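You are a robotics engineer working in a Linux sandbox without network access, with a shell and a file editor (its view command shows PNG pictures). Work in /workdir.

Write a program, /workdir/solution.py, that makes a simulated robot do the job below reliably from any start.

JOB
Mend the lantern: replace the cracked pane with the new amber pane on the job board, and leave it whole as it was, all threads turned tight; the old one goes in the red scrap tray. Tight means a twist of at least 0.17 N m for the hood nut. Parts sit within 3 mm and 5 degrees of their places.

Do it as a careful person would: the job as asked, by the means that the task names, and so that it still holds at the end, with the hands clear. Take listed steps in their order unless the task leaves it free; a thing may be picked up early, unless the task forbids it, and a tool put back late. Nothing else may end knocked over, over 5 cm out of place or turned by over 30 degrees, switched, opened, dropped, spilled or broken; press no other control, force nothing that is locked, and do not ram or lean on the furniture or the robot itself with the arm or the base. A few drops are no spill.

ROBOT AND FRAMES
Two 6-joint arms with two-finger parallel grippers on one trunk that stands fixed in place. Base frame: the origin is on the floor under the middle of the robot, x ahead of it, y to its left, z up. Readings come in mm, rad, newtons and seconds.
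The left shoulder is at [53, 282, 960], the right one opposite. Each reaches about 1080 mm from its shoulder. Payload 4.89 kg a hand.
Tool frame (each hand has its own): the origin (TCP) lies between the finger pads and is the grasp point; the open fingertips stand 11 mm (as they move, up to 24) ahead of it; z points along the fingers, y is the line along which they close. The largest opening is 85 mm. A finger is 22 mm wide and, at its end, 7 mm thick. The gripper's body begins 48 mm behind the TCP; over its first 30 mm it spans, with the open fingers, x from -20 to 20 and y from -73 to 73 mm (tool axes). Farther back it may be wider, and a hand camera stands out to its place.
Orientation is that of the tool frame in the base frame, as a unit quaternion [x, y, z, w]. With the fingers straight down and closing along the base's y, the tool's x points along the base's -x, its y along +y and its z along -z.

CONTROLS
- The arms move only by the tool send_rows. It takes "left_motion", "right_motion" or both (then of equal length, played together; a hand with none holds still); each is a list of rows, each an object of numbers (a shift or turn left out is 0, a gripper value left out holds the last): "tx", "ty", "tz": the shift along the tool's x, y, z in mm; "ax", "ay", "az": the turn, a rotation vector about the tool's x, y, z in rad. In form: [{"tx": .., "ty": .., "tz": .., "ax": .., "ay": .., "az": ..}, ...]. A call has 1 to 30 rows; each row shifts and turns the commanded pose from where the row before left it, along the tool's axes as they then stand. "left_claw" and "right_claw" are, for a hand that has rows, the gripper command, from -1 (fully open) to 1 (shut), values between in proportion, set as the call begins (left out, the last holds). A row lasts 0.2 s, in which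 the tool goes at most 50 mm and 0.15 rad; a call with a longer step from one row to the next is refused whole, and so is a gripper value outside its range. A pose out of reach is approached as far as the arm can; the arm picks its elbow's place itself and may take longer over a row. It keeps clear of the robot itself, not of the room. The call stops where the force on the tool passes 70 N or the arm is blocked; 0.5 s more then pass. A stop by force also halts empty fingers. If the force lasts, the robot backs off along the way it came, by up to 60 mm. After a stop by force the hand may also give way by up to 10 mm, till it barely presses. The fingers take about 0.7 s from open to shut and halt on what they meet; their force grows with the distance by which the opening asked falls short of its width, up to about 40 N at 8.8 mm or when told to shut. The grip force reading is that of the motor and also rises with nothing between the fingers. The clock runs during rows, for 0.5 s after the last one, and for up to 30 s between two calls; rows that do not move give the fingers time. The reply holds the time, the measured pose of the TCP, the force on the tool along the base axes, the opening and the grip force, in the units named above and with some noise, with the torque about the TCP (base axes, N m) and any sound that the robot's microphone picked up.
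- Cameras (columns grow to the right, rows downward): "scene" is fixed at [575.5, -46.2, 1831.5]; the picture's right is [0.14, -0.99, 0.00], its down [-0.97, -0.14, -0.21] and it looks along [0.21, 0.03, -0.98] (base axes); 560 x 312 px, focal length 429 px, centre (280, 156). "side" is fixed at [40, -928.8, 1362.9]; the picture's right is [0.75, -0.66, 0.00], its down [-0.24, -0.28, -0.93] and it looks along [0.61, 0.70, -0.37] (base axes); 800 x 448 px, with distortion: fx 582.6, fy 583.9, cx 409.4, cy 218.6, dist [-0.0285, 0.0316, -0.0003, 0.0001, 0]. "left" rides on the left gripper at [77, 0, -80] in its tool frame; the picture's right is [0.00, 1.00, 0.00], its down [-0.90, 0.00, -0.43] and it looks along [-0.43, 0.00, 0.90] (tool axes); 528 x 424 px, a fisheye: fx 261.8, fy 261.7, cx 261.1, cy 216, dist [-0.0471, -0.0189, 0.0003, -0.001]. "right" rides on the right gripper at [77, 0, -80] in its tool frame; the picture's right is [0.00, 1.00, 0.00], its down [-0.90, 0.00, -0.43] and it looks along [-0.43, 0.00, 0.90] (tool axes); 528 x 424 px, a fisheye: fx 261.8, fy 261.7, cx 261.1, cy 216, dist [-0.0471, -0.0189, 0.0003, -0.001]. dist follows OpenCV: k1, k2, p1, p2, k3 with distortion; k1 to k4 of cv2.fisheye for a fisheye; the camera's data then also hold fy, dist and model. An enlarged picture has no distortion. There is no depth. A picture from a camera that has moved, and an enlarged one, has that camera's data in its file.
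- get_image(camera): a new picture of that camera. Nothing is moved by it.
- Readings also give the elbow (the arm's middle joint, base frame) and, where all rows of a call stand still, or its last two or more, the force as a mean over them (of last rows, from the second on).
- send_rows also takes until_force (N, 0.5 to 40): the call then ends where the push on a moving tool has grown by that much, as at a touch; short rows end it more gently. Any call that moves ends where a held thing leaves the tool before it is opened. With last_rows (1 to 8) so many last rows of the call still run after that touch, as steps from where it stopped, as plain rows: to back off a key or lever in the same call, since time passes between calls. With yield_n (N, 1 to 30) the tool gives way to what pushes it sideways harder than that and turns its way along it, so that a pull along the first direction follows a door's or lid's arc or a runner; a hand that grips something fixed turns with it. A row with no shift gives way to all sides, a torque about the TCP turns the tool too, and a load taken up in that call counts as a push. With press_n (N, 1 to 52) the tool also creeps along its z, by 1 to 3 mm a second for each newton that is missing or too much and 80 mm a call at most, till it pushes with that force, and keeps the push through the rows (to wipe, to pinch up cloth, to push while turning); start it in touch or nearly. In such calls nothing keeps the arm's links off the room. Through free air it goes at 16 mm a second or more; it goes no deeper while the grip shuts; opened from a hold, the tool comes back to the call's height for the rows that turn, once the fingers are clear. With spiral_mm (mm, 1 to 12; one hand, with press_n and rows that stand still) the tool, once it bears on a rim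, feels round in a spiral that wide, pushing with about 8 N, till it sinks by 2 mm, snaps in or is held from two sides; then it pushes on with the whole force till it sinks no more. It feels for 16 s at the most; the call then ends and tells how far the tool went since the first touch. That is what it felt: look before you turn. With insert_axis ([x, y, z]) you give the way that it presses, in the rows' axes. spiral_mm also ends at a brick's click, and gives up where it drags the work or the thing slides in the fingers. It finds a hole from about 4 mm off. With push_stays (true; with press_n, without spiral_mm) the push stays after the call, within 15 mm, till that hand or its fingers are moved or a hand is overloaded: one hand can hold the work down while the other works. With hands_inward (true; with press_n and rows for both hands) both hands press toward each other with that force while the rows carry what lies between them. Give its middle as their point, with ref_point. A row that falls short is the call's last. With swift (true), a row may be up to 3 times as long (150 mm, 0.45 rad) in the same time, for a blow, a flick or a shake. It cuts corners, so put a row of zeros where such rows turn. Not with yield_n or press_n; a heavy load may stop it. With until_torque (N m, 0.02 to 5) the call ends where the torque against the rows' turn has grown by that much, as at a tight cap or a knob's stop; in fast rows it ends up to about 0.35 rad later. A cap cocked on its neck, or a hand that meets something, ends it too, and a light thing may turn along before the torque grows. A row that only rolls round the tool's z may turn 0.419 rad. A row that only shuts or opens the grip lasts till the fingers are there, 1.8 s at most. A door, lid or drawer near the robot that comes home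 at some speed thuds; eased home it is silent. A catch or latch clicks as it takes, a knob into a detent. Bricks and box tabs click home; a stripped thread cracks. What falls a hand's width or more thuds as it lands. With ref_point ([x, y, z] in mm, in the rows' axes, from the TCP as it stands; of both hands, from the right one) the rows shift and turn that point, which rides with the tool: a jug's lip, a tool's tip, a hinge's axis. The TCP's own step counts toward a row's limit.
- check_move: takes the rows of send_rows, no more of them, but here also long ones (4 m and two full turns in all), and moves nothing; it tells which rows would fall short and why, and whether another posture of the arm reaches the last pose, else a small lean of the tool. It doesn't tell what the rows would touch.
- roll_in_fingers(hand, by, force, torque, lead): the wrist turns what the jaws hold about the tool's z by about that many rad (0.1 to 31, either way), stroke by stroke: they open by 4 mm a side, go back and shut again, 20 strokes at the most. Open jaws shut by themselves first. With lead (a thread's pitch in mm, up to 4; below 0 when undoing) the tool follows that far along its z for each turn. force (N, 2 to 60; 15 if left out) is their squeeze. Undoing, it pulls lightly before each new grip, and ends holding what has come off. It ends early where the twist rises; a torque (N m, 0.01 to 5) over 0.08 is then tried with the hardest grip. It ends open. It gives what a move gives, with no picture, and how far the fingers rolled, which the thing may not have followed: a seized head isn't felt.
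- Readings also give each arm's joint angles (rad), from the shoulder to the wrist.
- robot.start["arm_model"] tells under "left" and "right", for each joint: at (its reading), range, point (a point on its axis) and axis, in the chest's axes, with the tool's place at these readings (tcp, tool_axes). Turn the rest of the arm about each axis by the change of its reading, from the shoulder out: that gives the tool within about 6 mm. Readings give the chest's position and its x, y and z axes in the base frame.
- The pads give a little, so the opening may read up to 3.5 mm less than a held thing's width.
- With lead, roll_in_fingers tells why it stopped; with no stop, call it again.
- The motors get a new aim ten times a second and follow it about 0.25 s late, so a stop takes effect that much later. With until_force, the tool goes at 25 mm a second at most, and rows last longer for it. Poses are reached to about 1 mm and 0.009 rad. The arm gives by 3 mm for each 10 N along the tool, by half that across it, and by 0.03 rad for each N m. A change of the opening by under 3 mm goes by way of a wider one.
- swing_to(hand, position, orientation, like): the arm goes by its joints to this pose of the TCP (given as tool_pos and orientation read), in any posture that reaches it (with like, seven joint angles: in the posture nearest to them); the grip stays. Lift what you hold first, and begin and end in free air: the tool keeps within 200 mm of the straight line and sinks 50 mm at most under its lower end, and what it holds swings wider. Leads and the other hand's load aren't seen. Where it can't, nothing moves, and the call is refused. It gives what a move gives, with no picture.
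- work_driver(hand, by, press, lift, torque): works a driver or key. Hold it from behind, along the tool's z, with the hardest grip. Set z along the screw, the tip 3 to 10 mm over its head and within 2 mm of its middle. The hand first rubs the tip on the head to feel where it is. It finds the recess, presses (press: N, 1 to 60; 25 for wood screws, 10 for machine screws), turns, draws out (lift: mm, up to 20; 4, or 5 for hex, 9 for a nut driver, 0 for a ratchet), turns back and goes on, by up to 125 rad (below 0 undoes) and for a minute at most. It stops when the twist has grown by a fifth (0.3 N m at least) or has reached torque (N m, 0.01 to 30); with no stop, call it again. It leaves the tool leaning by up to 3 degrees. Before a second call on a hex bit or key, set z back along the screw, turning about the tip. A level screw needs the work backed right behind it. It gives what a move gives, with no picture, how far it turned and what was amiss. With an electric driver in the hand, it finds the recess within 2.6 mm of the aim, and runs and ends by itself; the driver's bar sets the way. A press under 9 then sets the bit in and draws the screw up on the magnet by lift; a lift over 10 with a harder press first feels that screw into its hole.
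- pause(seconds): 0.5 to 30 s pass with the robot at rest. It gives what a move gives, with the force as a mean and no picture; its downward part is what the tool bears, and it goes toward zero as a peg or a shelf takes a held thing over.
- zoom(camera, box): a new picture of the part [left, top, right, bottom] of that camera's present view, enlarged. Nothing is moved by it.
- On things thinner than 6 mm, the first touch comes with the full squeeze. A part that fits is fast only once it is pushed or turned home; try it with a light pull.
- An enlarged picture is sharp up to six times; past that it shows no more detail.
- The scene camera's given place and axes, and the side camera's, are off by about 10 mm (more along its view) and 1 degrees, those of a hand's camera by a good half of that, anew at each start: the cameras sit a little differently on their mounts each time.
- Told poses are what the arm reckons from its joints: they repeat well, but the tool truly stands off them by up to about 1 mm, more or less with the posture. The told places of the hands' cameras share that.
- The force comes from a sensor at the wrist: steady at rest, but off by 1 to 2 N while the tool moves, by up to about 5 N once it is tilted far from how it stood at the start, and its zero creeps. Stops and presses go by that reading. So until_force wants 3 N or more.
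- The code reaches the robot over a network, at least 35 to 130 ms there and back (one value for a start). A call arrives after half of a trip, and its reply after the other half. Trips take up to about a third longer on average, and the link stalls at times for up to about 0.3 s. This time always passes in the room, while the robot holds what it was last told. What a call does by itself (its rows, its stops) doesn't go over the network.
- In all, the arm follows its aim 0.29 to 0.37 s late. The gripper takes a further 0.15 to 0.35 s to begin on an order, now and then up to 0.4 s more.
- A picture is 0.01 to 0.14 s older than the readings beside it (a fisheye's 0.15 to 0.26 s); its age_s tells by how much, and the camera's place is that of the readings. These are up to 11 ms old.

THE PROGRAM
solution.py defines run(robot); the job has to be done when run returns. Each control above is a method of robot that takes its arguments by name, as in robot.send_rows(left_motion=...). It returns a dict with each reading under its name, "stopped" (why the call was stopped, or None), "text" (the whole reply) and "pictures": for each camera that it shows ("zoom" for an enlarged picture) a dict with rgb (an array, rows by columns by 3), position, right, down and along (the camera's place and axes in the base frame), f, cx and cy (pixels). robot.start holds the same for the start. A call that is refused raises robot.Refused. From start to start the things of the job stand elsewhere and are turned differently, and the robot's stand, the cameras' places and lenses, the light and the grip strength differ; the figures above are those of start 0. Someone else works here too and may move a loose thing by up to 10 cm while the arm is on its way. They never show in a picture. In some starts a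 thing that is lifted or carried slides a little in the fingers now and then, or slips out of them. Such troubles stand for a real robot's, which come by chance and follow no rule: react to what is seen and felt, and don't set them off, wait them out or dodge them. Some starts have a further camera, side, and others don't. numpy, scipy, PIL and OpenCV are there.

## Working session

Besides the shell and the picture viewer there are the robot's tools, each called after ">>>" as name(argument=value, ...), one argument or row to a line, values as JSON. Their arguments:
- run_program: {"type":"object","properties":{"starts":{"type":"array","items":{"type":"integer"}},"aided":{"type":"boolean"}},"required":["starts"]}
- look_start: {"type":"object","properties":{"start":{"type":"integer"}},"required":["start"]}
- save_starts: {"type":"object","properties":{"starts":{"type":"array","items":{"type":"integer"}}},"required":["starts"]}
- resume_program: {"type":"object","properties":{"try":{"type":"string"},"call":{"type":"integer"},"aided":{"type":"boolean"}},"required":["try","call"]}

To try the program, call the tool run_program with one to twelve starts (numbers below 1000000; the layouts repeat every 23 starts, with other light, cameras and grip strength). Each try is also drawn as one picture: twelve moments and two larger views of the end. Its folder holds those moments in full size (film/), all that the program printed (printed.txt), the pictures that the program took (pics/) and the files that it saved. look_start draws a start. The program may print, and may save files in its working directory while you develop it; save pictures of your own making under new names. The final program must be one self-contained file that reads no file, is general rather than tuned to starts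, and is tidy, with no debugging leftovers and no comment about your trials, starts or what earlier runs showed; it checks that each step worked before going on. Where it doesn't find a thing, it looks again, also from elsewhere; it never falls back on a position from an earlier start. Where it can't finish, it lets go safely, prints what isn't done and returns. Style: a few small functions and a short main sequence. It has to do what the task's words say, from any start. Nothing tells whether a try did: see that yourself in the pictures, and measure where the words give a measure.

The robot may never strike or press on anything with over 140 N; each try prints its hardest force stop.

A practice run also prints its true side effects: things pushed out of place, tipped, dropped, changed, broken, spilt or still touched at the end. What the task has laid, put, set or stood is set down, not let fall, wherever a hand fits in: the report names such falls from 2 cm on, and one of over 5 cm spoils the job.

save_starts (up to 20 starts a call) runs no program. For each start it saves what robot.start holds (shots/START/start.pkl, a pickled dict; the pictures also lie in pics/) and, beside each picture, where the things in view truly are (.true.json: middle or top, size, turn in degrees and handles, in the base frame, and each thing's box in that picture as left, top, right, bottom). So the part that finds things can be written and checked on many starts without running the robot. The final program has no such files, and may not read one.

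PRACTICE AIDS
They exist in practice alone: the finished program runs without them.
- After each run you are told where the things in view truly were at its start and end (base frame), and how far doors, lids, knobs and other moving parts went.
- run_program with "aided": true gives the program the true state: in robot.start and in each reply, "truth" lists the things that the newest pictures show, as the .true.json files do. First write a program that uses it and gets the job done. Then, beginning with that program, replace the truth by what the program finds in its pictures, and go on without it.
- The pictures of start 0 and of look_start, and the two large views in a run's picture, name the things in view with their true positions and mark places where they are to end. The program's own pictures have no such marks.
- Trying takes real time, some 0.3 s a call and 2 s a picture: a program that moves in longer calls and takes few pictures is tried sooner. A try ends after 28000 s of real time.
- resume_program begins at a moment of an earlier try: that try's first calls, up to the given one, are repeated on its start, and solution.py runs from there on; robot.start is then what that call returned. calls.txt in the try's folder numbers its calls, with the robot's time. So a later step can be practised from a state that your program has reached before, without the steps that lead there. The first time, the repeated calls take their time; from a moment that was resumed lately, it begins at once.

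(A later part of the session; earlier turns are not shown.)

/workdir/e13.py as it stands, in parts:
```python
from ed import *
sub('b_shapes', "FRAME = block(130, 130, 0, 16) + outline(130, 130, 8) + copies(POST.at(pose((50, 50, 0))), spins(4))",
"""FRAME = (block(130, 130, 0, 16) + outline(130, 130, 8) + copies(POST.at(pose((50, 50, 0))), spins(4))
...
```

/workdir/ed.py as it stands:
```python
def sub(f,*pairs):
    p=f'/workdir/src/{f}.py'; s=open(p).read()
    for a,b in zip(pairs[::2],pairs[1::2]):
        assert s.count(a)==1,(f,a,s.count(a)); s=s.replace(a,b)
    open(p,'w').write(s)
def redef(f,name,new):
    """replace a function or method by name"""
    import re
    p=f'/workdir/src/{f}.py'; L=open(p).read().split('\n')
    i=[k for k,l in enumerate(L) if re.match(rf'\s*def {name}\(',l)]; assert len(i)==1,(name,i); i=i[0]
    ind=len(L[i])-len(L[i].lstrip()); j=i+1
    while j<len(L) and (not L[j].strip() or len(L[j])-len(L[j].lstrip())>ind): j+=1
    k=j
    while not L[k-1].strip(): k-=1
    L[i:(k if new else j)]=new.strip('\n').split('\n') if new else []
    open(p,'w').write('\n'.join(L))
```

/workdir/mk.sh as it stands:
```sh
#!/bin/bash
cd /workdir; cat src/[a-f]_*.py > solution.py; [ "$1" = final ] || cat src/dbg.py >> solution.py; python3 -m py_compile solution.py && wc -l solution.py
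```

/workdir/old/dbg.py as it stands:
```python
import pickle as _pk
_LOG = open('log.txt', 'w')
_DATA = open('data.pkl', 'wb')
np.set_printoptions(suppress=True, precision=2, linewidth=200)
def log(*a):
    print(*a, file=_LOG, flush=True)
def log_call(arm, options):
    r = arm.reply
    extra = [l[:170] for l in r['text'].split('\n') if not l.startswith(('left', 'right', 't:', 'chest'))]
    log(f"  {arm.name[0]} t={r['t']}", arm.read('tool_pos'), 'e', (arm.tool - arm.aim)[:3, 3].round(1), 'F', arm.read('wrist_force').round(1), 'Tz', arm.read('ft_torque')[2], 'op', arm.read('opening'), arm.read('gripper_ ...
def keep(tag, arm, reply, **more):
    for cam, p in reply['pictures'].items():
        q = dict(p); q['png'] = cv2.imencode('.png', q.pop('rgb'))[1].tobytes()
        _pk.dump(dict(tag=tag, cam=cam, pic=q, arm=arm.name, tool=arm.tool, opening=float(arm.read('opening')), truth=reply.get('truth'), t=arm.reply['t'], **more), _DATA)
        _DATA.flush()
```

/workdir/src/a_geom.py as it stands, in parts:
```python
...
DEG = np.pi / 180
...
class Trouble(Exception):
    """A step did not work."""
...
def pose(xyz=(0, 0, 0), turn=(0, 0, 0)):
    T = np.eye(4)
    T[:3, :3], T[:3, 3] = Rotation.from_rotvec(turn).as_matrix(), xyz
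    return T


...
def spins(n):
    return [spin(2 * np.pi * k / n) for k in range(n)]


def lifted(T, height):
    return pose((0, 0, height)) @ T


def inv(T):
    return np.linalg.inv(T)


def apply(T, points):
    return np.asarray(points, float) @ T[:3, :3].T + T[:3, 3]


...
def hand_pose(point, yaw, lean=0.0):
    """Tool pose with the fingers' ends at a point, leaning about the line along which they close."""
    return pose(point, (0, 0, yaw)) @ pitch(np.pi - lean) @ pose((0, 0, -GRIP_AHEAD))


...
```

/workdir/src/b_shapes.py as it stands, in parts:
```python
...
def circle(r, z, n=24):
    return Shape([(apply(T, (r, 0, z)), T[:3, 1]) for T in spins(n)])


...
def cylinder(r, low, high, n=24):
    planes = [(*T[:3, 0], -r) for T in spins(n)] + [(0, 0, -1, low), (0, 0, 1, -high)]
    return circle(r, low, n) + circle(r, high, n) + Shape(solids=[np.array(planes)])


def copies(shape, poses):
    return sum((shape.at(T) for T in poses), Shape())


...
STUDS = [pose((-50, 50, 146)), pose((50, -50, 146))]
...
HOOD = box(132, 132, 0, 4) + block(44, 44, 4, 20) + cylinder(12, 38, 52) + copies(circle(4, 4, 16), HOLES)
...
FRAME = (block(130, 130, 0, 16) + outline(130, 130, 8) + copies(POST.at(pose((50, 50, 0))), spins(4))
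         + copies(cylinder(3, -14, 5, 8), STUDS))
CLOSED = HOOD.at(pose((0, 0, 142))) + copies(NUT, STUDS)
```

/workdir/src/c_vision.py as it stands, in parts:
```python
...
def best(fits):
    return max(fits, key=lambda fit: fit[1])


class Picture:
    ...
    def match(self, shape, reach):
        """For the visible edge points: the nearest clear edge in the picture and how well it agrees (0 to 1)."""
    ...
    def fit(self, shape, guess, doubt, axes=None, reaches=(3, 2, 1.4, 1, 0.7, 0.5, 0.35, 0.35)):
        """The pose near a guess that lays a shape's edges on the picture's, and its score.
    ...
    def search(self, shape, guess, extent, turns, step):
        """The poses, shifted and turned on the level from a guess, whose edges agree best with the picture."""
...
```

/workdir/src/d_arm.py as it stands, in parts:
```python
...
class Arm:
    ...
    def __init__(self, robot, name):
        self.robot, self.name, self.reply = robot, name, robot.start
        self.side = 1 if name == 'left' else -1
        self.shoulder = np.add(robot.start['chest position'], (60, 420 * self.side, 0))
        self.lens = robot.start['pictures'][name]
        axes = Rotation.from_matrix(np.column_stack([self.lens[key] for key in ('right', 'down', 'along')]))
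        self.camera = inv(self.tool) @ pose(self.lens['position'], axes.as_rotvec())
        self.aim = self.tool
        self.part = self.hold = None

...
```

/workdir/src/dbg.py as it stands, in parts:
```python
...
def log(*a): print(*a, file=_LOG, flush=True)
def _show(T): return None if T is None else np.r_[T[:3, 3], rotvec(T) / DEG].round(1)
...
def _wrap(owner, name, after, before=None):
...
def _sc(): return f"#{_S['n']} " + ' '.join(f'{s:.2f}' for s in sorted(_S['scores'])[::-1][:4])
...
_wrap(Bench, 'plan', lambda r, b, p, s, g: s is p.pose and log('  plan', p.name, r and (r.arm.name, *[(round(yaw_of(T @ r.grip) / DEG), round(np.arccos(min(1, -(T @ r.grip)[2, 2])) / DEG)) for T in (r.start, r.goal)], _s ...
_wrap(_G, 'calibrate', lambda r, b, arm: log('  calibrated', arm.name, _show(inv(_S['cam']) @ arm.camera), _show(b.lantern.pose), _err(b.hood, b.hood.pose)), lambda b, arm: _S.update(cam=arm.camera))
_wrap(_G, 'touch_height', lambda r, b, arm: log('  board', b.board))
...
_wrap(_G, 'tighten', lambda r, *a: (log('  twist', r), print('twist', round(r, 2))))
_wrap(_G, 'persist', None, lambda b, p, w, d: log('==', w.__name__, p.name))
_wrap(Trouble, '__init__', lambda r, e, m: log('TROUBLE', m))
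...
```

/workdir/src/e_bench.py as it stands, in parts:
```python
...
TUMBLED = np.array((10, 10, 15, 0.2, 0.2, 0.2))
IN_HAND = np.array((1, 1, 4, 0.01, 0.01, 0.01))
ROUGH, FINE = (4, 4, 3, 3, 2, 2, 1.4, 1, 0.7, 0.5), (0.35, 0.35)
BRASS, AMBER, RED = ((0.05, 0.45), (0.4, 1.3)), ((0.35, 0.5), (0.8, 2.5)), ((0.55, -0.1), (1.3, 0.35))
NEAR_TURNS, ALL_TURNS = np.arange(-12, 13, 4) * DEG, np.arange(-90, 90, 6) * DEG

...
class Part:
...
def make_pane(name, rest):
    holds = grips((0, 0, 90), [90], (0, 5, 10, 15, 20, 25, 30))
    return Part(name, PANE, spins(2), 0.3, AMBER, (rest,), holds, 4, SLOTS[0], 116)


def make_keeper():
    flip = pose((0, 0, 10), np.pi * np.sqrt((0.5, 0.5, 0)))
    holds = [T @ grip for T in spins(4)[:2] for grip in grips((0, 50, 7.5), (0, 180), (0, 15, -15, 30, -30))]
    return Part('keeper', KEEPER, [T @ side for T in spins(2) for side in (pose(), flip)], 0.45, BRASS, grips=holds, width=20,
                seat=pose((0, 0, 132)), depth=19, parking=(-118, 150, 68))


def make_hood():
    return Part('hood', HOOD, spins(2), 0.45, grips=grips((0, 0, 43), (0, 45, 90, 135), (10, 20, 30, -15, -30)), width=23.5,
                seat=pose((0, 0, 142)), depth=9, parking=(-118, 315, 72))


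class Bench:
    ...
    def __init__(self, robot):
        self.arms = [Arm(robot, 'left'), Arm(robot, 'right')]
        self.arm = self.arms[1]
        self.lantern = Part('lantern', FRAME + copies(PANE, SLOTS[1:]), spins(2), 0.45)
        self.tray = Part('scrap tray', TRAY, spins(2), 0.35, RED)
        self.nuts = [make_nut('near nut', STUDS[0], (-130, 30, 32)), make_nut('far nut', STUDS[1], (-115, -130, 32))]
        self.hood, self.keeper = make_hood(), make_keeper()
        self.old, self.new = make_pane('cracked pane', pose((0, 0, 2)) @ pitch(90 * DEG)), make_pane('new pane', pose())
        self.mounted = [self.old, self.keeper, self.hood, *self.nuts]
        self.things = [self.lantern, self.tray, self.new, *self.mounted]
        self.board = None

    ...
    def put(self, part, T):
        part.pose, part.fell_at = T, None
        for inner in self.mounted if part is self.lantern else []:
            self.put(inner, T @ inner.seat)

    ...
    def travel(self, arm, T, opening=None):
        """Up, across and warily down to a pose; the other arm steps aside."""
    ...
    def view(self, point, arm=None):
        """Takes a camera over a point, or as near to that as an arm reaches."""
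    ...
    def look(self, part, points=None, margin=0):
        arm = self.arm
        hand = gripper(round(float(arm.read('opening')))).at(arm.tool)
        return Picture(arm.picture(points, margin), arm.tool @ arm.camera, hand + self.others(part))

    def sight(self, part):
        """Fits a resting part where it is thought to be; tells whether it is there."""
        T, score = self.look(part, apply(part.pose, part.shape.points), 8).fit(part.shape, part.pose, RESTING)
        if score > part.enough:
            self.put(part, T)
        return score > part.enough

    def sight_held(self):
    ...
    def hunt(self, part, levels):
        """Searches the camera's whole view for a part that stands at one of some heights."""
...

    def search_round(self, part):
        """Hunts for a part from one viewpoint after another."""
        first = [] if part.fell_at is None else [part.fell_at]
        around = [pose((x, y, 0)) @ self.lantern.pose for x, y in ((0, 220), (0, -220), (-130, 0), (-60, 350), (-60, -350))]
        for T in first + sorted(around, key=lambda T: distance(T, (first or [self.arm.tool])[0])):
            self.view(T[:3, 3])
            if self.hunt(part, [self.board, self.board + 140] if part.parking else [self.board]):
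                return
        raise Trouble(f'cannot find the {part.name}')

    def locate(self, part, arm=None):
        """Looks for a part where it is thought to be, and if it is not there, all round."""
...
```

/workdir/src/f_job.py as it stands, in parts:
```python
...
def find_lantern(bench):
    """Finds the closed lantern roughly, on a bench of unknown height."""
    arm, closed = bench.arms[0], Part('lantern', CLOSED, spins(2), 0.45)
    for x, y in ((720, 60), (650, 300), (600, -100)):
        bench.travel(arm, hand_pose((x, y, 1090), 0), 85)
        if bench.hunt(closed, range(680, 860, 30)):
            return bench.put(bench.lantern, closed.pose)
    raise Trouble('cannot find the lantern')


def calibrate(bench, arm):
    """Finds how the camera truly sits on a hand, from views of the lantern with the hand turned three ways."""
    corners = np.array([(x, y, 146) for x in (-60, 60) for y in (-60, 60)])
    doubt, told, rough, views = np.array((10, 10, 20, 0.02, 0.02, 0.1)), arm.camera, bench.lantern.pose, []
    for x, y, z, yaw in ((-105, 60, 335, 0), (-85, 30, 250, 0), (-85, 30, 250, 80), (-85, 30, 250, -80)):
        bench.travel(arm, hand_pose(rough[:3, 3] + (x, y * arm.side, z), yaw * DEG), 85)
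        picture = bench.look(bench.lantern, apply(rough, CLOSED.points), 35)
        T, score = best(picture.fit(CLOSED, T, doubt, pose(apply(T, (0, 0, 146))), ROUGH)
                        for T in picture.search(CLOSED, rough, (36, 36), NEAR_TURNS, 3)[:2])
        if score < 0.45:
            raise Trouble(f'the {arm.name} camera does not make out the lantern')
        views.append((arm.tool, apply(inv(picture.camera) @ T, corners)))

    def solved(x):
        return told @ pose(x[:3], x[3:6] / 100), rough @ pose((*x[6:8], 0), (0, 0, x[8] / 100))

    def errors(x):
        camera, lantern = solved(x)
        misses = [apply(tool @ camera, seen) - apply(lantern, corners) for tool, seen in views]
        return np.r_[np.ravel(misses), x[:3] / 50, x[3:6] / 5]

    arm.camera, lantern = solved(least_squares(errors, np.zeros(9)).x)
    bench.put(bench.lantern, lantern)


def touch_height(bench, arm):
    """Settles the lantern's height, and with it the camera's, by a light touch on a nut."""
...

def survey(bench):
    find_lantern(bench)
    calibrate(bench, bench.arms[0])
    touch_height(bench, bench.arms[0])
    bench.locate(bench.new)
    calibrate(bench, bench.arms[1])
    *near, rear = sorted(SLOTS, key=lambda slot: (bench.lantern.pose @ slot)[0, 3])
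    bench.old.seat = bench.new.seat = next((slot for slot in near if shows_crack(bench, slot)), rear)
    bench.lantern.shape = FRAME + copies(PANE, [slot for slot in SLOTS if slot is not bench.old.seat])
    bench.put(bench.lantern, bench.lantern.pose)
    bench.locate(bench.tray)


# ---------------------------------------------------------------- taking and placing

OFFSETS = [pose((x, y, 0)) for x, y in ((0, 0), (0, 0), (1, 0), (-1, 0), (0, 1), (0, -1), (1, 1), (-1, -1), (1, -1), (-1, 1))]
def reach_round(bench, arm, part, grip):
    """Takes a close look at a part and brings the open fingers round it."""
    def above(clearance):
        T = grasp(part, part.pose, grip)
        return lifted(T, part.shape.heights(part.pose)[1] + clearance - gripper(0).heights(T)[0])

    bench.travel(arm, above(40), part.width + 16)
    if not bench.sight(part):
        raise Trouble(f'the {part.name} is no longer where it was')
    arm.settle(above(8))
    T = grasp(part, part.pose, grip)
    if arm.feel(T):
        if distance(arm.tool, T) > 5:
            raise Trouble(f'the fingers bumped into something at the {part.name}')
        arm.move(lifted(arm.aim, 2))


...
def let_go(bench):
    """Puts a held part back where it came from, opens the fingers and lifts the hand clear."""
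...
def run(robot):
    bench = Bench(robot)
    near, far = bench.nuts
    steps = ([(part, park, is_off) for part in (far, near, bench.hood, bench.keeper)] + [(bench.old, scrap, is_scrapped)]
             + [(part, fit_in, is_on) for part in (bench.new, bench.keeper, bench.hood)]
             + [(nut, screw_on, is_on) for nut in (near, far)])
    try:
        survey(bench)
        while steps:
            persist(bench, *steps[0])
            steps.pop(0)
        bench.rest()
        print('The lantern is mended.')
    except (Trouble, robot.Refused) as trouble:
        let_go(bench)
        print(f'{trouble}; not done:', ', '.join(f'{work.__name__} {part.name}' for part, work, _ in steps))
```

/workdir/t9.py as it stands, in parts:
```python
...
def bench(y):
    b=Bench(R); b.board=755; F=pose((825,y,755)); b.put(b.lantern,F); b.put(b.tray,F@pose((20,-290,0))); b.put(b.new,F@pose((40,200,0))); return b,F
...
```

```bash
cd /workdir; cat > e14.py <<'E'
from ed import *
sub('b_shapes', "copies(cylinder(3, -14, 5, 8), STUDS)", "copies(circle(3, 4, 8), STUDS)")
sub('d_arm', "self.camera = inv(self.tool) @", "self.camera = self.told_camera = inv(self.tool) @")
sub('e_bench', "spins(2), 0.3, AMBER", "spins(2), 0.45, AMBER", "0.45, BRASS, grips", "0.5, BRASS, grips", "0.35, RED)", "0.45, RED)",
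"Part('hood', HOOD, spins(2), 0.45,", "Part('hood', HOOD, spins(2), 0.5,", "SLOTS[1:]), spins(2), 0.45)", "SLOTS[1:]), spins(2), 0.5)",
"""    def sight(self, part):""", """    def sight(self, part, slack=0):""",
"""        if score > part.enough:
            self.put(part, T)
        return score > part.enough
""", """        if score < part.enough - slack:
            return False
        self.put(part, T)
        return True
""")
redef('e_bench', 'search_round', '''
    def search_round(self, part):
        """Hunts for a part from one viewpoint after another."""
        first = [] if part.fell_at is None else [part.fell_at[:3, 3]]
        around = [self.lantern.pose[:3, 3] + (x, y * self.arm.side, 0) for x, y in VIEWPOINTS]
        for point in first + around:
            self.view(point)
            if self.hunt(part, [self.board, self.board + 140] if part.parking else [self.board]):
                return
        raise Trouble(f'cannot find the {part.name}')
''')
sub('e_bench', "NEAR_TURNS, ALL_TURNS =", "VIEWPOINTS = ((0, 220), (-130, 0), (0, -220), (-60, -350), (-60, 350))\nNEAR_TURNS, ALL_TURNS =")
sub('f_job', "if not bench.sight(part):\n        raise Trouble(f'the {part.name} is no longer", "if not bench.sight(part, 0.15):\n        raise Trouble(f'the {part.name} is no longer",
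"""    for x, y in ((720, 60), (650, 300), (600, -100)):
""", """    for part in bench.things:
        part.pose = None
    for x, y in ((720, 60), (650, 300), (600, -100)):
""", "    bench.locate(bench.tray)\n\n\n# ---", "    bench.locate(bench.tray)\n    return True\n\n\n# ---")
redef('f_job', 'calibrate', '''
def calibrate(bench, arm):
    """Finds how the camera truly sits on a hand, from views of the lantern with the hand turned three ways."""
    corners = np.array([(x, y, 146) for x in (-60, 60) for y in (-60, 60)])
    rough, views = bench.lantern.pose, []

    def solved(x):
        return arm.told_camera @ pose(x[:3], x[3:6] / 100), rough @ pose((*x[6:8], 0), (0, 0, x[8] / 100))

    def errors(x):
        camera, lantern = solved(x)
        misses = [apply(tool @ camera, seen) - apply(lantern, corners) for tool, seen in views]
        return np.r_[np.ravel(misses), x[:3] / 50, x[3:6] / 5]

    for x, y, z, yaw in ((-105, 60, 335, 0), (-85, 30, 250, 0), (-85, 30, 250, 80), (-85, 30, 250, -80)):
        bench.travel(arm, hand_pose(rough[:3, 3] + (x, y * arm.side, z), yaw * DEG), 85)
        picture = bench.look(bench.lantern, apply(bench.lantern.pose, CLOSED.points), 35)
        guesses = [picture.search(CLOSED, lifted(bench.lantern.pose, z), (30, 30), NEAR_TURNS, 3)[0] for z in (-12, 0, 12)]
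        T, score = best(picture.fit(CLOSED, T, UNCALIBRATED, pose(apply(T, (0, 0, 146))), ROUGH) for T in guesses)
        views.append((arm.tool, apply(inv(picture.camera) @ T, corners)))
        solution = least_squares(errors, np.zeros(9))
        if score < 0.5 or abs(solution.fun).max() > 4:
            raise Trouble(f'the {arm.name} camera does not make out the lantern')
        arm.camera, lantern = solved(solution.x)
        bench.put(bench.lantern, lantern)
''')
sub('e_bench', "IN_HAND =", "UNCALIBRATED = np.array((10, 10, 20, 0.02, 0.02, 0.1))\nIN_HAND =")
redef('f_job', 'persist', '''
def work_on(bench, part, work, done):
    """Looks afresh at a part; tells whether it is done, and if not, has a go at it."""
    bench.locate(part)
    if done(bench, part):
        return True
    work(bench, part)


def persist(bench, step, *details):
    """Repeats a step till it tells of success."""
    for _ in range(9):
        try:
            if step(bench, *details):
                return
        except Trouble as trouble:
            print(trouble)
            let_go(bench)
    raise Trouble('giving up')
''')
sub('f_job', "        survey(bench)\n        while", "        persist(bench, survey)\n        while", "persist(bench, *steps[0])", "persist(bench, work_on, *steps[0])")
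sub('dbg', "lambda b, p, w, d: log('==', w.__name__, p.name))", "lambda b, s, p=None, w=None, d=None: log('==', (w or s).__name__, p and p.name))",
"_wrap(_G, 'calibrate', lambda r, b, arm: log('  calibrated', arm.name, _show(inv(_S['cam']) @ arm.camera),", "_wrap(_G, 'least_squares', lambda r, *a: log('  cal', _sc(), abs(r.fun).max().round(2)))\n_wrap(_G, 'calibrate', lambda r, b, arm: log('  calibrated', arm.name, _show(inv(arm.told_camera) @ arm.camera),")
E
python3 e14.py; ./mk.sh
```

```text
1152 solution.py
```

>>> run_program(
  starts=[0,1,2,4,5,6,8,9,10,11,12,20],
  aided=true,
)

```text
start 0: the program ran to its end; ended at 850 s after 399 calls; force stops 0; side effects: none; picture: runs/021_start0/film.png
truly, at the start (base frame, mm): amber pane middle [865.0, 250.0, 812.0], turned -90.0 degrees; amber pane middle [825.0, 0.0, 828.0], turned 0.0 degrees; amber pane middle [825.0, 100.0, 828.0], turned 0.0 degrees; brass keeper middle [825.0, 50.0, 892.0], turned -90.0 degrees; lantern hood middle [825.0, 50.0, 923.0], turned -90.0 degrees; hood nut middle [775.0, 100.0, 908.0], turned -90.0 degrees; hood nut middle [875.0, 0.0, 908.0], turned -90.0 degrees; cracked pane middle [775.0, 50.0, 828.0], turned -90.0 degrees; red scrap tray top [845.0, -240.0, 759.0], turned -90.0 degrees; lantern frame middle [824.0, 50.0, 830.0], turned -90.0 degrees; job board middle [795.0, 50.0, 755.0], turned -90.0 degrees
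truly, at the end (base frame, mm): amber pane middle [776.0, 47.0, 828.0], turned -90.0 degrees; amber pane middle [825.0, -3.0, 828.0], turned 0.0 degrees; amber pane middle [876.0, 47.0, 828.0], turned -90.0 degrees; amber pane middle [826.0, 97.0, 828.0], turned 0.0 degrees; brass keeper middle [826.0, 47.0, 892.0], turned -90.0 degrees; lantern hood middle [826.0, 47.0, 923.0], turned -90.0 degrees; hood nut middle [776.0, 97.0, 908.0], turned -64.0 degrees; hood nut middle [876.0, -3.0, 908.0], turned -126.0 degrees; cracked pane middle [844.0, -265.0, 761.0], turned 180.0 degrees; red scrap tray top [845.0, -241.0, 759.0], turned -90.0 degrees; scrap tray middle [845.0, -241.0, 770.0], turned -90.0 degrees
twist 0.29
twist 0.27
The lantern is mended.
t 850.4 pics 81 cpu 38

start 1: the program ran to its end; ended at 856 s after 418 calls; force stops 0; side effects: none; picture: runs/021_start1/film.png
truly, at the start (base frame, mm): amber pane middle [865.0, 200.0, 812.0], turned -90.0 degrees; amber pane middle [825.0, -50.0, 828.0], turned 0.0 degrees; amber pane middle [825.0, 50.0, 828.0], turned 0.0 degrees; brass keeper middle [825.0, 0.0, 892.0], turned -90.0 degrees; lantern hood middle [825.0, 0.0, 923.0], turned -90.0 degrees; hood nut middle [775.0, 50.0, 908.0], turned -90.0 degrees; hood nut middle [875.0, -50.0, 908.0], turned -90.0 degrees; cracked pane middle [775.0, 0.0, 828.0], turned -90.0 degrees; red scrap tray top [845.0, -290.0, 759.0], turned -90.0 degrees
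truly, at the end (base frame, mm): amber pane middle [776.0, -1.0, 828.0], turned -90.0 degrees; amber pane middle [826.0, -51.0, 828.0], turned 0.0 degrees; amber pane middle [876.0, -1.0, 828.0], turned -90.0 degrees; amber pane middle [825.0, 49.0, 828.0], turned 0.0 degrees; brass keeper middle [826.0, -1.0, 892.0], turned -90.0 degrees; lantern hood middle [826.0, -1.0, 923.0], turned -90.0 degrees; hood nut middle [775.0, 49.0, 908.0], turned -67.0 degrees; hood nut middle [876.0, -51.0, 908.0], turned -1.0 degrees; cracked pane middle [845.0, -315.0, 761.0], turned 180.0 degrees; red scrap tray top [845.0, -291.0, 759.0], turned -90.0 degrees; scrap tray middle [845.0, -291.0, 770.0], turned -90.0 degrees
the keeper slipped out of the fingers
the near nut slipped out of the fingers
twist 0.3
twist 0.27
The lantern is mended.
t 855.6 pics 85 cpu 39

start 2: the program ran to its end; ended at 798 s after 390 calls; force stops 0; side effects: none; picture: runs/021_start2/film.png
truly, at the start (base frame, mm): amber pane middle [865.0, 200.0, 812.0], turned -90.0 degrees; amber pane middle [825.0, -50.0, 828.0], turned 0.0 degrees; amber pane middle [825.0, 50.0, 828.0], turned 0.0 degrees; brass keeper middle [825.0, 0.0, 892.0], turned -90.0 degrees; lantern hood middle [825.0, 0.0, 923.0], turned -90.0 degrees; hood nut middle [775.0, 50.0, 908.0], turned -90.0 degrees; hood nut middle [875.0, -50.0, 908.0], turned -90.0 degrees; cracked pane middle [775.0, 0.0, 828.0], turned -90.0 degrees; red scrap tray top [845.0, -290.0, 759.0], turned -90.0 degrees
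truly, at the end (base frame, mm): amber pane middle [775.0, -1.0, 828.0], turned -90.0 degrees; amber pane middle [825.0, -51.0, 828.0], turned 0.0 degrees; amber pane middle [875.0, -1.0, 828.0], turned -90.0 degrees; amber pane middle [825.0, 49.0, 828.0], turned 0.0 degrees; brass keeper middle [825.0, 0.0, 892.0], turned -90.0 degrees; lantern hood middle [826.0, -1.0, 923.0], turned -90.0 degrees; hood nut middle [775.0, 49.0, 908.0], turned -65.0 degrees; hood nut middle [875.0, -51.0, 908.0], turned 2.0 degrees; cracked pane middle [844.0, -314.0, 761.0], turned 180.0 degrees; red scrap tray top [845.0, -290.0, 759.0], turned -90.0 degrees; scrap tray middle [845.0, -290.0, 770.0], turned -90.0 degrees
twist 0.34
twist 0.28
The lantern is mended.
t 798.0 pics 79 cpu 37

start 4: the program ran to its end; ended at 834 s after 404 calls; force stops 0; side effects: none; picture: runs/021_start4/film.png
truly, at the start (base frame, mm): amber pane middle [865.0, 200.0, 812.0], turned -90.0 degrees; amber pane middle [825.0, -50.0, 828.0], turned 0.0 degrees; amber pane middle [825.0, 50.0, 828.0], turned 0.0 degrees; brass keeper middle [825.0, 0.0, 892.0], turned -90.0 degrees; lantern hood middle [825.0, 0.0, 923.0], turned -90.0 degrees; hood nut middle [775.0, 50.0, 908.0], turned -90.0 degrees; hood nut middle [875.0, -50.0, 908.0], turned -90.0 degrees; cracked pane middle [775.0, 0.0, 828.0], turned -90.0 degrees; red scrap tray top [845.0, -290.0, 759.0], turned -90.0 degrees
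truly, at the end (base frame, mm): amber pane middle [775.0, 0.0, 828.0], turned -90.0 degrees; amber pane middle [825.0, -51.0, 828.0], turned 0.0 degrees; amber pane middle [875.0, -1.0, 828.0], turned -90.0 degrees; amber pane middle [825.0, 49.0, 828.0], turned 0.0 degrees; brass keeper middle [826.0, -1.0, 892.0], turned -90.0 degrees; lantern hood middle [825.0, -1.0, 923.0], turned -90.0 degrees; hood nut middle [775.0, 49.0, 908.0], turned -66.0 degrees; hood nut middle [875.0, -51.0, 908.0], turned 1.0 degrees; cracked pane middle [845.0, -315.0, 761.0], turned 180.0 degrees; red scrap tray top [845.0, -291.0, 759.0], turned -90.0 degrees; scrap tray middle [845.0, -291.0, 770.0], turned -90.0 degrees
twist 0.27
twist 0.29
The lantern is mended.
t 833.7 pics 81 cpu 37

start 5: the program ran to its end; ended at 1034 s after 517 calls; force stops 0; side effects: none; picture: runs/021_start5/film.png
truly, at the start (base frame, mm): amber pane middle [865.0, 200.0, 812.0], turned -90.0 degrees; amber pane middle [825.0, -50.0, 828.0], turned 0.0 degrees; amber pane middle [825.0, 50.0, 828.0], turned 0.0 degrees; brass keeper middle [825.0, 0.0, 892.0], turned -90.0 degrees; lantern hood middle [825.0, 0.0, 923.0], turned -90.0 degrees; hood nut middle [775.0, 50.0, 908.0], turned -90.0 degrees; hood nut middle [875.0, -50.0, 908.0], turned -90.0 degrees; cracked pane middle [775.0, 0.0, 828.0], turned -90.0 degrees; red scrap tray top [845.0, -290.0, 759.0], turned -90.0 degrees
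truly, at the end (base frame, mm): amber pane middle [776.0, -1.0, 828.0], turned -90.0 degrees; amber pane middle [826.0, -51.0, 828.0], turned 0.0 degrees; brass keeper middle [826.0, -1.0, 892.0], turned -91.0 degrees; lantern hood middle [826.0, -1.0, 923.0], turned -91.0 degrees; hood nut middle [776.0, 49.0, 908.0], turned -7.0 degrees; hood nut middle [876.0, -51.0, 908.0], turned 3.0 degrees; cracked pane middle [847.0, -314.0, 761.0], turned -180.0 degrees; red scrap tray top [845.0, -290.0, 759.0], turned -90.0 degrees; scrap tray middle [845.0, -290.0, 770.0], turned -90.0 degrees
twist 0.05
twist 0.04
twist 0.04
the near nut does not get tight
twist 0.27
twist 0.27
The lantern is mended.
t 1034.3 pics 87 cpu 38

start 6: the program ran to its end; ended at 820 s after 393 calls; force stops 0; side effects: none; picture: runs/021_start6/film.png
truly, at the start (base frame, mm): amber pane middle [865.0, 200.0, 812.0], turned -90.0 degrees; amber pane middle [825.0, -50.0, 828.0], turned 0.0 degrees; amber pane middle [825.0, 50.0, 828.0], turned 0.0 degrees; brass keeper middle [825.0, 0.0, 892.0], turned -90.0 degrees; lantern hood middle [825.0, 0.0, 923.0], turned -90.0 degrees; hood nut middle [775.0, 50.0, 908.0], turned -90.0 degrees; hood nut middle [875.0, -50.0, 908.0], turned -90.0 degrees; cracked pane middle [775.0, 0.0, 828.0], turned -90.0 degrees; red scrap tray top [845.0, -290.0, 759.0], turned -90.0 degrees
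truly, at the end (base frame, mm): amber pane middle [775.0, -1.0, 828.0], turned -90.0 degrees; amber pane middle [825.0, -51.0, 828.0], turned 0.0 degrees; amber pane middle [875.0, -1.0, 828.0], turned -90.0 degrees; amber pane middle [825.0, 49.0, 828.0], turned 0.0 degrees; brass keeper middle [826.0, -1.0, 892.0], turned -90.0 degrees; lantern hood middle [826.0, -2.0, 923.0], turned -90.0 degrees; hood nut middle [775.0, 49.0, 908.0], turned -67.0 degrees; hood nut middle [875.0, -51.0, 908.0], turned -3.0 degrees; cracked pane middle [845.0, -315.0, 761.0], turned 180.0 degrees; red scrap tray top [845.0, -291.0, 759.0], turned -90.0 degrees; scrap tray middle [845.0, -291.0, 770.0], turned -90.0 degrees
twist 0.35
twist 0.28
The lantern is mended.
t 819.8 pics 79 cpu 37

start 8: the program ran to its end; ended at 802 s after 392 calls; force stops 0; side effects: none; picture: runs/021_start8/film.png
truly, at the start (base frame, mm): amber pane middle [865.0, 200.0, 812.0], turned -90.0 degrees; amber pane middle [825.0, -50.0, 828.0], turned 0.0 degrees; amber pane middle [825.0, 50.0, 828.0], turned 0.0 degrees; brass keeper middle [825.0, 0.0, 892.0], turned -90.0 degrees; lantern hood middle [825.0, 0.0, 923.0], turned -90.0 degrees; hood nut middle [775.0, 50.0, 908.0], turned -90.0 degrees; hood nut middle [875.0, -50.0, 908.0], turned -90.0 degrees; cracked pane middle [775.0, 0.0, 828.0], turned -90.0 degrees; red scrap tray top [845.0, -290.0, 759.0], turned -90.0 degrees
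truly, at the end (base frame, mm): amber pane middle [775.0, -1.0, 828.0], turned -90.0 degrees; amber pane middle [825.0, -51.0, 828.0], turned 0.0 degrees; amber pane middle [875.0, -1.0, 828.0], turned -90.0 degrees; amber pane middle [826.0, 49.0, 828.0], turned 0.0 degrees; brass keeper middle [826.0, -1.0, 892.0], turned -91.0 degrees; lantern hood middle [826.0, -1.0, 923.0], turned -90.0 degrees; hood nut middle [776.0, 49.0, 908.0], turned -71.0 degrees; hood nut middle [875.0, -52.0, 908.0], turned 2.0 degrees; cracked pane middle [845.0, -315.0, 761.0], turned 180.0 degrees; red scrap tray top [845.0, -291.0, 759.0], turned -90.0 degrees; scrap tray middle [845.0, -291.0, 770.0], turned -90.0 degrees
twist 0.35
twist 0.32
The lantern is mended.
t 802.4 pics 79 cpu 37

start 9: the program ran to its end; ended at 846 s after 394 calls; force stops 0; side effects: none; picture: runs/021_start9/film.png
truly, at the start (base frame, mm): amber pane middle [865.0, 150.0, 812.0], turned -90.0 degrees; amber pane middle [825.0, -100.0, 828.0], turned 0.0 degrees; brass keeper middle [825.0, -50.0, 892.0], turned -90.0 degrees; lantern hood middle [825.0, -50.0, 923.0], turned -90.0 degrees; hood nut middle [775.0, 0.0, 908.0], turned -90.0 degrees; hood nut middle [875.0, -100.0, 908.0], turned -90.0 degrees; cracked pane middle [775.0, -50.0, 828.0], turned -90.0 degrees; red scrap tray top [845.0, -340.0, 759.0], turned -90.0 degrees
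truly, at the end (base frame, mm): amber pane middle [775.0, -50.0, 828.0], turned -91.0 degrees; amber pane middle [824.0, -101.0, 828.0], turned -1.0 degrees; amber pane middle [875.0, -51.0, 828.0], turned -90.0 degrees; amber pane middle [825.0, -1.0, 828.0], turned -1.0 degrees; brass keeper middle [825.0, -51.0, 892.0], turned -91.0 degrees; lantern hood middle [825.0, -51.0, 923.0], turned -90.0 degrees; hood nut middle [775.0, -1.0, 908.0], turned -48.0 degrees; hood nut middle [874.0, -102.0, 908.0], turned -8.0 degrees; cracked pane middle [844.0, -364.0, 761.0], turned 180.0 degrees; red scrap tray top [845.0, -340.0, 759.0], turned -90.0 degrees; scrap tray middle [845.0, -340.0, 770.0], turned -90.0 degrees
twist 0.27
the far nut slipped out of the fingers
twist 0.27
The lantern is mended.
t 845.9 pics 82 cpu 37

start 10: the program ran to its end; ended at 828 s after 391 calls; force stops 0; side effects: none; picture: runs/021_start10/film.png
truly, at the start (base frame, mm): amber pane middle [865.0, 200.0, 812.0], turned -90.0 degrees; amber pane middle [825.0, -50.0, 828.0], turned 0.0 degrees; amber pane middle [825.0, 50.0, 828.0], turned 0.0 degrees; brass keeper middle [825.0, 0.0, 892.0], turned -90.0 degrees; lantern hood middle [825.0, 0.0, 923.0], turned -90.0 degrees; hood nut middle [775.0, 50.0, 908.0], turned -90.0 degrees; hood nut middle [875.0, -50.0, 908.0], turned -90.0 degrees; cracked pane middle [775.0, 0.0, 828.0], turned -90.0 degrees; red scrap tray top [845.0, -290.0, 759.0], turned -90.0 degrees
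truly, at the end (base frame, mm): amber pane middle [775.0, -2.0, 828.0], turned -90.0 degrees; amber pane middle [825.0, -51.0, 828.0], turned 0.0 degrees; amber pane middle [875.0, -1.0, 828.0], turned -90.0 degrees; amber pane middle [825.0, 49.0, 828.0], turned 0.0 degrees; brass keeper middle [826.0, -1.0, 892.0], turned -90.0 degrees; lantern hood middle [825.0, -1.0, 923.0], turned -91.0 degrees; hood nut middle [775.0, 49.0, 908.0], turned -67.0 degrees; hood nut middle [875.0, -51.0, 908.0], turned 5.0 degrees; cracked pane middle [847.0, -315.0, 761.0], turned -180.0 degrees; red scrap tray top [845.0, -290.0, 759.0], turned -90.0 degrees; scrap tray middle [845.0, -290.0, 770.0], turned -90.0 degrees
twist 0.27
twist 0.28
The lantern is mended.
t 828.2 pics 79 cpu 36

start 11: the program ran to its end; ended at 839 s after 389 calls; force stops 0; side effects: none; picture: runs/021_start11/film.png
truly, at the start (base frame, mm): amber pane middle [865.0, 200.0, 812.0], turned -90.0 degrees; amber pane middle [825.0, -50.0, 828.0], turned 0.0 degrees; amber pane middle [825.0, 50.0, 828.0], turned 0.0 degrees; brass keeper middle [825.0, 0.0, 892.0], turned -90.0 degrees; lantern hood middle [825.0, 0.0, 923.0], turned -90.0 degrees; hood nut middle [775.0, 50.0, 908.0], turned -90.0 degrees; hood nut middle [875.0, -50.0, 908.0], turned -90.0 degrees; cracked pane middle [775.0, 0.0, 828.0], turned -90.0 degrees; red scrap tray top [845.0, -290.0, 759.0], turned -90.0 degrees; scrap tray middle [845.0, -290.0, 770.0], turned -90.0 degrees
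truly, at the end (base frame, mm): amber pane middle [775.0, -1.0, 828.0], turned -91.0 degrees; amber pane middle [824.0, -52.0, 828.0], turned -1.0 degrees; amber pane middle [875.0, -2.0, 828.0], turned -91.0 degrees; amber pane middle [826.0, 48.0, 828.0], turned -1.0 degrees; brass keeper middle [826.0, -2.0, 892.0], turned -91.0 degrees; lantern hood middle [826.0, -2.0, 923.0], turned -91.0 degrees; hood nut middle [776.0, 49.0, 908.0], turned -70.0 degrees; hood nut middle [875.0, -52.0, 908.0], turned 1.0 degrees; cracked pane middle [845.0, -315.0, 761.0], turned 180.0 degrees; red scrap tray top [845.0, -290.0, 759.0], turned -90.0 degrees; scrap tray middle [845.0, -290.0, 770.0], turned -90.0 degrees
twist 0.29
twist 0.27
The lantern is mended.
t 839.1 pics 79 cpu 37

start 12: the program ran to its end; ended at 843 s after 393 calls; force stops 0; side effects: none; picture: runs/021_start12/film.png
truly, at the start (base frame, mm): amber pane middle [865.0, 200.0, 812.0], turned -90.0 degrees; amber pane middle [825.0, -50.0, 828.0], turned 0.0 degrees; amber pane middle [825.0, 50.0, 828.0], turned 0.0 degrees; brass keeper middle [825.0, 0.0, 892.0], turned -90.0 degrees; lantern hood middle [825.0, 0.0, 923.0], turned -90.0 degrees; hood nut middle [775.0, 50.0, 908.0], turned -90.0 degrees; hood nut middle [875.0, -50.0, 908.0], turned -90.0 degrees; cracked pane middle [775.0, 0.0, 828.0], turned -90.0 degrees; red scrap tray top [845.0, -290.0, 759.0], turned -90.0 degrees; scrap tray middle [845.0, -290.0, 770.0], turned -90.0 degrees
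truly, at the end (base frame, mm): amber pane middle [775.0, -2.0, 828.0], turned -91.0 degrees; amber pane middle [825.0, -52.0, 828.0], turned -1.0 degrees; amber pane middle [875.0, -3.0, 828.0], turned -91.0 degrees; amber pane middle [825.0, 48.0, 828.0], turned -1.0 degrees; brass keeper middle [826.0, -3.0, 892.0], turned -91.0 degrees; lantern hood middle [826.0, -3.0, 923.0], turned -91.0 degrees; hood nut middle [775.0, 48.0, 908.0], turned -72.0 degrees; hood nut middle [874.0, -53.0, 908.0], turned 3.0 degrees; cracked pane middle [846.0, -315.0, 761.0], turned 180.0 degrees; red scrap tray top [845.0, -291.0, 759.0], turned -90.0 degrees; scrap tray middle [845.0, -291.0, 770.0], turned -90.0 degrees
twist 0.28
twist 0.32
The lantern is mended.
t 842.8 pics 79 cpu 37

start 20: the program ran to its end; ended at 815 s after 395 calls; force stops 0; side effects: none; picture: runs/021_start20/film.png
truly, at the start (base frame, mm): amber pane middle [865.0, 300.0, 812.0], turned -90.0 degrees; amber pane middle [825.0, 50.0, 828.0], turned 0.0 degrees; amber pane middle [825.0, 150.0, 828.0], turned 0.0 degrees; brass keeper middle [825.0, 100.0, 892.0], turned -90.0 degrees; lantern hood middle [825.0, 100.0, 923.0], turned -90.0 degrees; hood nut middle [775.0, 150.0, 908.0], turned -90.0 degrees; hood nut middle [875.0, 50.0, 908.0], turned -90.0 degrees; cracked pane middle [775.0, 100.0, 828.0], turned -90.0 degrees; red scrap tray top [845.0, -190.0, 759.0], turned -90.0 degrees
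truly, at the end (base frame, mm): amber pane middle [775.0, 100.0, 828.0], turned -91.0 degrees; amber pane middle [825.0, 50.0, 828.0], turned -1.0 degrees; amber pane middle [875.0, 100.0, 828.0], turned -90.0 degrees; amber pane middle [825.0, 150.0, 828.0], turned 0.0 degrees; brass keeper middle [826.0, 100.0, 892.0], turned -91.0 degrees; lantern hood middle [826.0, 100.0, 923.0], turned -90.0 degrees; hood nut middle [775.0, 150.0, 908.0], turned -59.0 degrees; hood nut middle [875.0, 50.0, 908.0], turned -33.0 degrees; cracked pane middle [847.0, -166.0, 761.0], turned 180.0 degrees; red scrap tray top [845.0, -190.0, 759.0], turned -90.0 degrees
the keeper slipped out of the fingers
twist 0.29
twist 0.32
The lantern is mended.
t 815.5 pics 82 cpu 37
```

```bash
cd /workdir; sed -n '/screw_on near/,/TROUBLE/p' runs/021_start5/log.txt | cut -c1-125 | sed -n '6,100p' | grep -v "_claw': 0.2" | awk 'NR<42 || NR%6==0'; cat > st.py <<'E'
import sys,glob,re,collections,numpy as np
S=collections.defaultdict(list); T=collections.Counter()
for pat in sys.argv[1:]:
  for f in sorted(glob.glob(f'runs/{pat}*/log.txt')):
    step=''; held=0
    for l in open(f):
        if l.startswith('=='): step=l[3:].strip()
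        m=re.match(r'  (sight|identify) (.*?) (True|False) #\d+ ([\d.]+)',l)
        if m: S[m[1],m[2].replace('near ','').replace('far ',''),m[3]].append(float(m[4]))
        m=re.match(r'  (held) (.*?) #\d+ ([\d.]+)',l)
        if m: S[m[1],m[2],''].append(float(m[3]))
        m=re.match(r'  (stud) #\d+ ([\d.]+)',l)
        if m: S[m[1],step,''].append(float(m[2]))
        m=re.match(r'  cal #\d+ ([\d.]+).* ([\d.]+)$',l)
        if m: S['cal','score',''].append(float(m[1])); S['cal','res',''].append(float(m[2]))
        m=re.match(r'  \(tint ([\d.]+)',l)
        if m: S['tint','',''].append(float(m[1]))
        if l.startswith('TROUBLE'): T[step,l[8:70].strip()]+=1
for k,v in sorted(S.items()): print(*k,len(v),np.percentile(v,[0,5,50,100]).round(2))
for k,v in T.items(): print(v,k)
E
python3 st.py 021
```

```text
    l t=560.9 n=7 [796.4, -0.7, 1003.0] F [-0.9, -0.9, -0.2] Tz 0.0 op 84.8 {'t_claw': -1.0} 
  (hunt #65 0.96 0.88 0.87 0.59
  identify lantern True #66 0.75 0.75 0.74 0.38 [826.3  -0.9 755.5   0.1  -0.1   0.5] -> [826.5  -1.  755.4   0.1  -0.2   0.5
  stroke left -18 150
    l t=564.4 n=7 [695.3, 28.5, 988.0] F [-0.1, -0.9, 0.5] Tz -0.01 op 41.2 {'t_claw': 0.05} 
    l t=571.7 n=15 [695.7, 28.5, 833.5] F [-0.6, -0.1, 1.2] Tz 0.0 op 41.2 {'_force': 8.0} 
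  sight near nut True #67 0.83 [695.9  28.4 755.3   0.    0.  -15. ] err [-0.1 -0.6  0.3] tyaw 174.0 tilt 0
    l t=573.2 n=3 [695.9, 28.6, 800.9] F [-0.4, -1.0, 0.6] Tz 0.0 op 41.2  
    l t=574.5 n=3 [695.9, 28.7, 802.1] F [-0.3, -0.8, 0.2] Tz -0.01 op 41.2  
    l t=576.2 n=5 [696.1, 28.7, 781.2] F [-0.6, -0.9, 0.7] Tz 0.0 op 41.2 {'_force': 4.0} 
    l t=577.7 n=1 [696.1, 28.7, 781.1] F [-0.6, -1.0, 0.3] Tz 0.0 op 24.8 {'t_claw': 1.0} 
    l t=579.6 n=6 [696.2, 28.1, 806.5] F [-0.7, -0.9, -1.0] Tz -0.03 op 24.8 {'_force': 8.0} 
    l t=583.3 n=15 [775.0, 48.1, 990.9] F [-0.2, -1.2, 0.3] Tz -0.01 op 24.5  
    l t=585.2 n=4 [775.0, 48.1, 972.7] F [-0.5, -0.7, 0.2] Tz 0.0 op 24.5 {'_force': 8.0} 
    l t=587.7 n=9 [775.1, 48.3, 957.3] F [0.1, -0.5, -0.1] Tz -0.01 op 24.0 {'swift': 1.0} 
  held near nut #68 0.85 0.47 0.46 [-0.1  0.4 -0.7 -0.  -0.   0. ] err [-0.9  1.3 -0.9] tyaw -34.0 tilt 1
  stud #69 0.77 0.77 0.35 [775.57  48.7  901.32] [-0.1  0.3  0. ]
    l t=589.3 n=3 [775.2, 48.2, 936.5] F [-0.7, -0.7, 0.3] Tz 0.0 op 24.0  
    l t=590.6 n=3 [775.9, 48.7, 936.8] F [-0.4, -0.8, 0.2] Tz -0.01 op 24.0  
    l t=592.7 n=8 [775.5, 49.1, 928.7] F [-0.5, -1.1, 0.4] Tz 0.01 op 24.0 {'_force': 3.0} ['stopped in row 8 (left hand): th
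    l t=593.8 n=2 [775.5, 49.1, 928.7] F [-0.8, -0.8, 3.1] Tz 0.0 op 24.0  
    l t=597.7 n=16 [775.5, 48.4, 927.9] F [0.0, -0.9, 3.6] Tz 0.02 op 24.0 {'swift': 1.0} 
    l t=599.0 n=3 [775.5, 48.4, 927.9] F [-0.2, -0.7, -4.7] Tz -0.03 op 24.0  
    l t=600.0 n=1 [775.5, 48.4, 927.9] F [-0.8, 0.0, 1.6] Tz -0.03 op 24.0  
  pull False
    l t=609.0 n=20 [775.8, 48.4, 926.0] F [-0.3, 0.4, 0.5] Tz 0.0 op 24.0 {'swift': 1.0, 'torque': 0.12, 't_claw': 1.0} 
    l t=618.3 n=20 [775.9, 48.5, 925.5] F [3.2, -3.3, 0.2] Tz 0.02 op 24.0 {'swift': 1.0, 'torque': 0.12, 't_claw': 1.0} 
    l t=627.3 n=20 [775.8, 48.5, 925.1] F [3.0, -3.2, 0.4] Tz 0.03 op 24.0 {'swift': 1.0, 'torque': 0.12, 't_claw': 1.0} 
    l t=634.8 n=20 [776.5, 48.6, 925.0] F [0.1, -0.3, 0.8] Tz -0.03 op 24.0 {'swift': 1.0, 'torque': 0.12, 't_claw': 1.0} ['s
    l t=637.3 n=1 [776.5, 48.6, 925.0] F [-0.3, -0.8, 0.1] Tz -0.03 op 34.0 {'swift': 1.0} 
    l t=638.6 n=3 [775.1, 48.6, 927.2] F [-0.1, -1.2, 0.0] Tz -0.03 op 34.0  
    l t=640.1 n=1 [775.1, 48.6, 927.2] F [0.0, -0.9, 0.3] Tz -0.04 op 24.8 {'t_claw': 1.0} 
    l t=641.0 n=1 [775.1, 48.6, 927.2] F [0.3, -0.8, -0.1] Tz 0.02 op 24.8  
    l t=641.9 n=1 [775.1, 48.7, 927.2] F [-0.3, -0.2, -0.2] Tz 0.01 op 24.8  
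    l t=642.8 n=1 [775.1, 48.7, 927.2] F [-0.5, -0.4, -0.5] Tz -0.01 op 24.8  
    l t=643.8 n=1 [775.1, 48.7, 927.2] F [-0.2, -1.0, 0.0] Tz 0.02 op 24.8  
    l t=644.7 n=1 [775.1, 48.8, 927.2] F [0.2, -1.1, 0.1] Tz 0.01 op 24.8  
    l t=645.6 n=1 [775.1, 48.8, 927.2] F [-0.1, -0.7, 0.0] Tz 0.0 op 24.8  
    l t=646.5 n=1 [775.1, 48.8, 927.2] F [0.2, -1.3, -0.7] Tz 0.0 op 24.8  
    l t=647.4 n=1 [775.1, 48.8, 927.2] F [-0.6, -0.4, 0.0] Tz -0.01 op 24.8  
    l t=648.3 n=1 [775.2, 48.9, 927.2] F [0.0, -0.3, -0.3] Tz 0.01 op 24.8  
    l t=649.2 n=1 [775.2, 48.9, 927.2] F [0.0, -1.0, -0.1] Tz 0.02 op 24.8  
    l t=656.5 n=2 [775.9, 48.3, 927.2] F [-0.4, -0.5, 0.0] Tz -0.02 op 34.5 {'swift': 1.0} 
    l t=663.3 n=1 [775.8, 48.6, 927.2] F [-0.4, -0.4, -0.1] Tz 0.01 op 24.8  
    l t=668.8 n=1 [775.9, 48.7, 927.2] F [-0.2, -0.5, 0.0] Tz 0.01 op 24.8  
  twist 0.039879988981628464
    l t=682.9 n=1 [775.8, 48.8, 927.2] F [-0.6, -1.2, 0.2] Tz 0.01 op 24.8  
    l t=688.4 n=1 [775.8, 48.9, 927.1] F [-0.8, -0.5, -0.1] Tz 0.0 op 24.8  
    l t=693.9 n=1 [775.7, 48.9, 927.1] F [0.0, -1.4, 0.1] Tz 0.01 op 24.8  
cal res  96 [0.02 0.09 0.31 0.9 ]
cal score  96 [0.7  0.74 0.8  0.87]
held far nut  12 [0.79 0.8  0.83 0.92]
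held hood  14 [0.66 0.67 0.7  0.76]
held keeper  14 [0.69 0.7  0.74 0.79]
held near nut  13 [0.78 0.79 0.83 0.93]
held new pane  13 [0.78 0.79 0.84 0.91]
identify cracked pane True 12 [0.91 0.92 0.93 0.96]
identify hood True 24 [0.81 0.82 0.86 0.89]
identify keeper True 26 [0.65 0.66 0.72 0.78]
identify lantern True 196 [0.59 0.65 0.74 0.8 ]
identify new pane True 24 [0.52 0.64 0.76 0.8 ]
identify nut True 52 [0.8  0.92 0.95 0.97]
identify scrap tray True 24 [0.6  0.66 0.76 0.81]
sight cracked pane True 24 [0.37 0.39 0.54 0.74]
sight hood True 48 [0.7  0.71 0.78 0.83]
sight keeper True 50 [0.62 0.67 0.78 0.84]
sight new pane True 24 [0.54 0.64 0.75 0.93]
sight nut True 100 [0.66 0.72 0.82 0.87]
stud fit_in hood  24 [0.64 0.72 0.76 0.85]
stud fit_in keeper  24 [0.75 0.76 0.82 0.88]
stud fit_in new pane  24 [0.76 0.77 0.82 0.88]
stud screw_on far nut  12 [0.64 0.65 0.74 0.78]
stud screw_on near nut  13 [0.67 0.68 0.76 0.81]
tint   138 [0.19 0.21 0.78 0.99]
2 ('park keeper', 'the keeper slipped out of the fingers')
1 ('screw_on near nut', 'the near nut slipped out of the fingers')
1 ('screw_on near nut', 'the near nut does not get tight')
1 ('screw_on far nut', 'the far nut slipped out of the fingers')
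```

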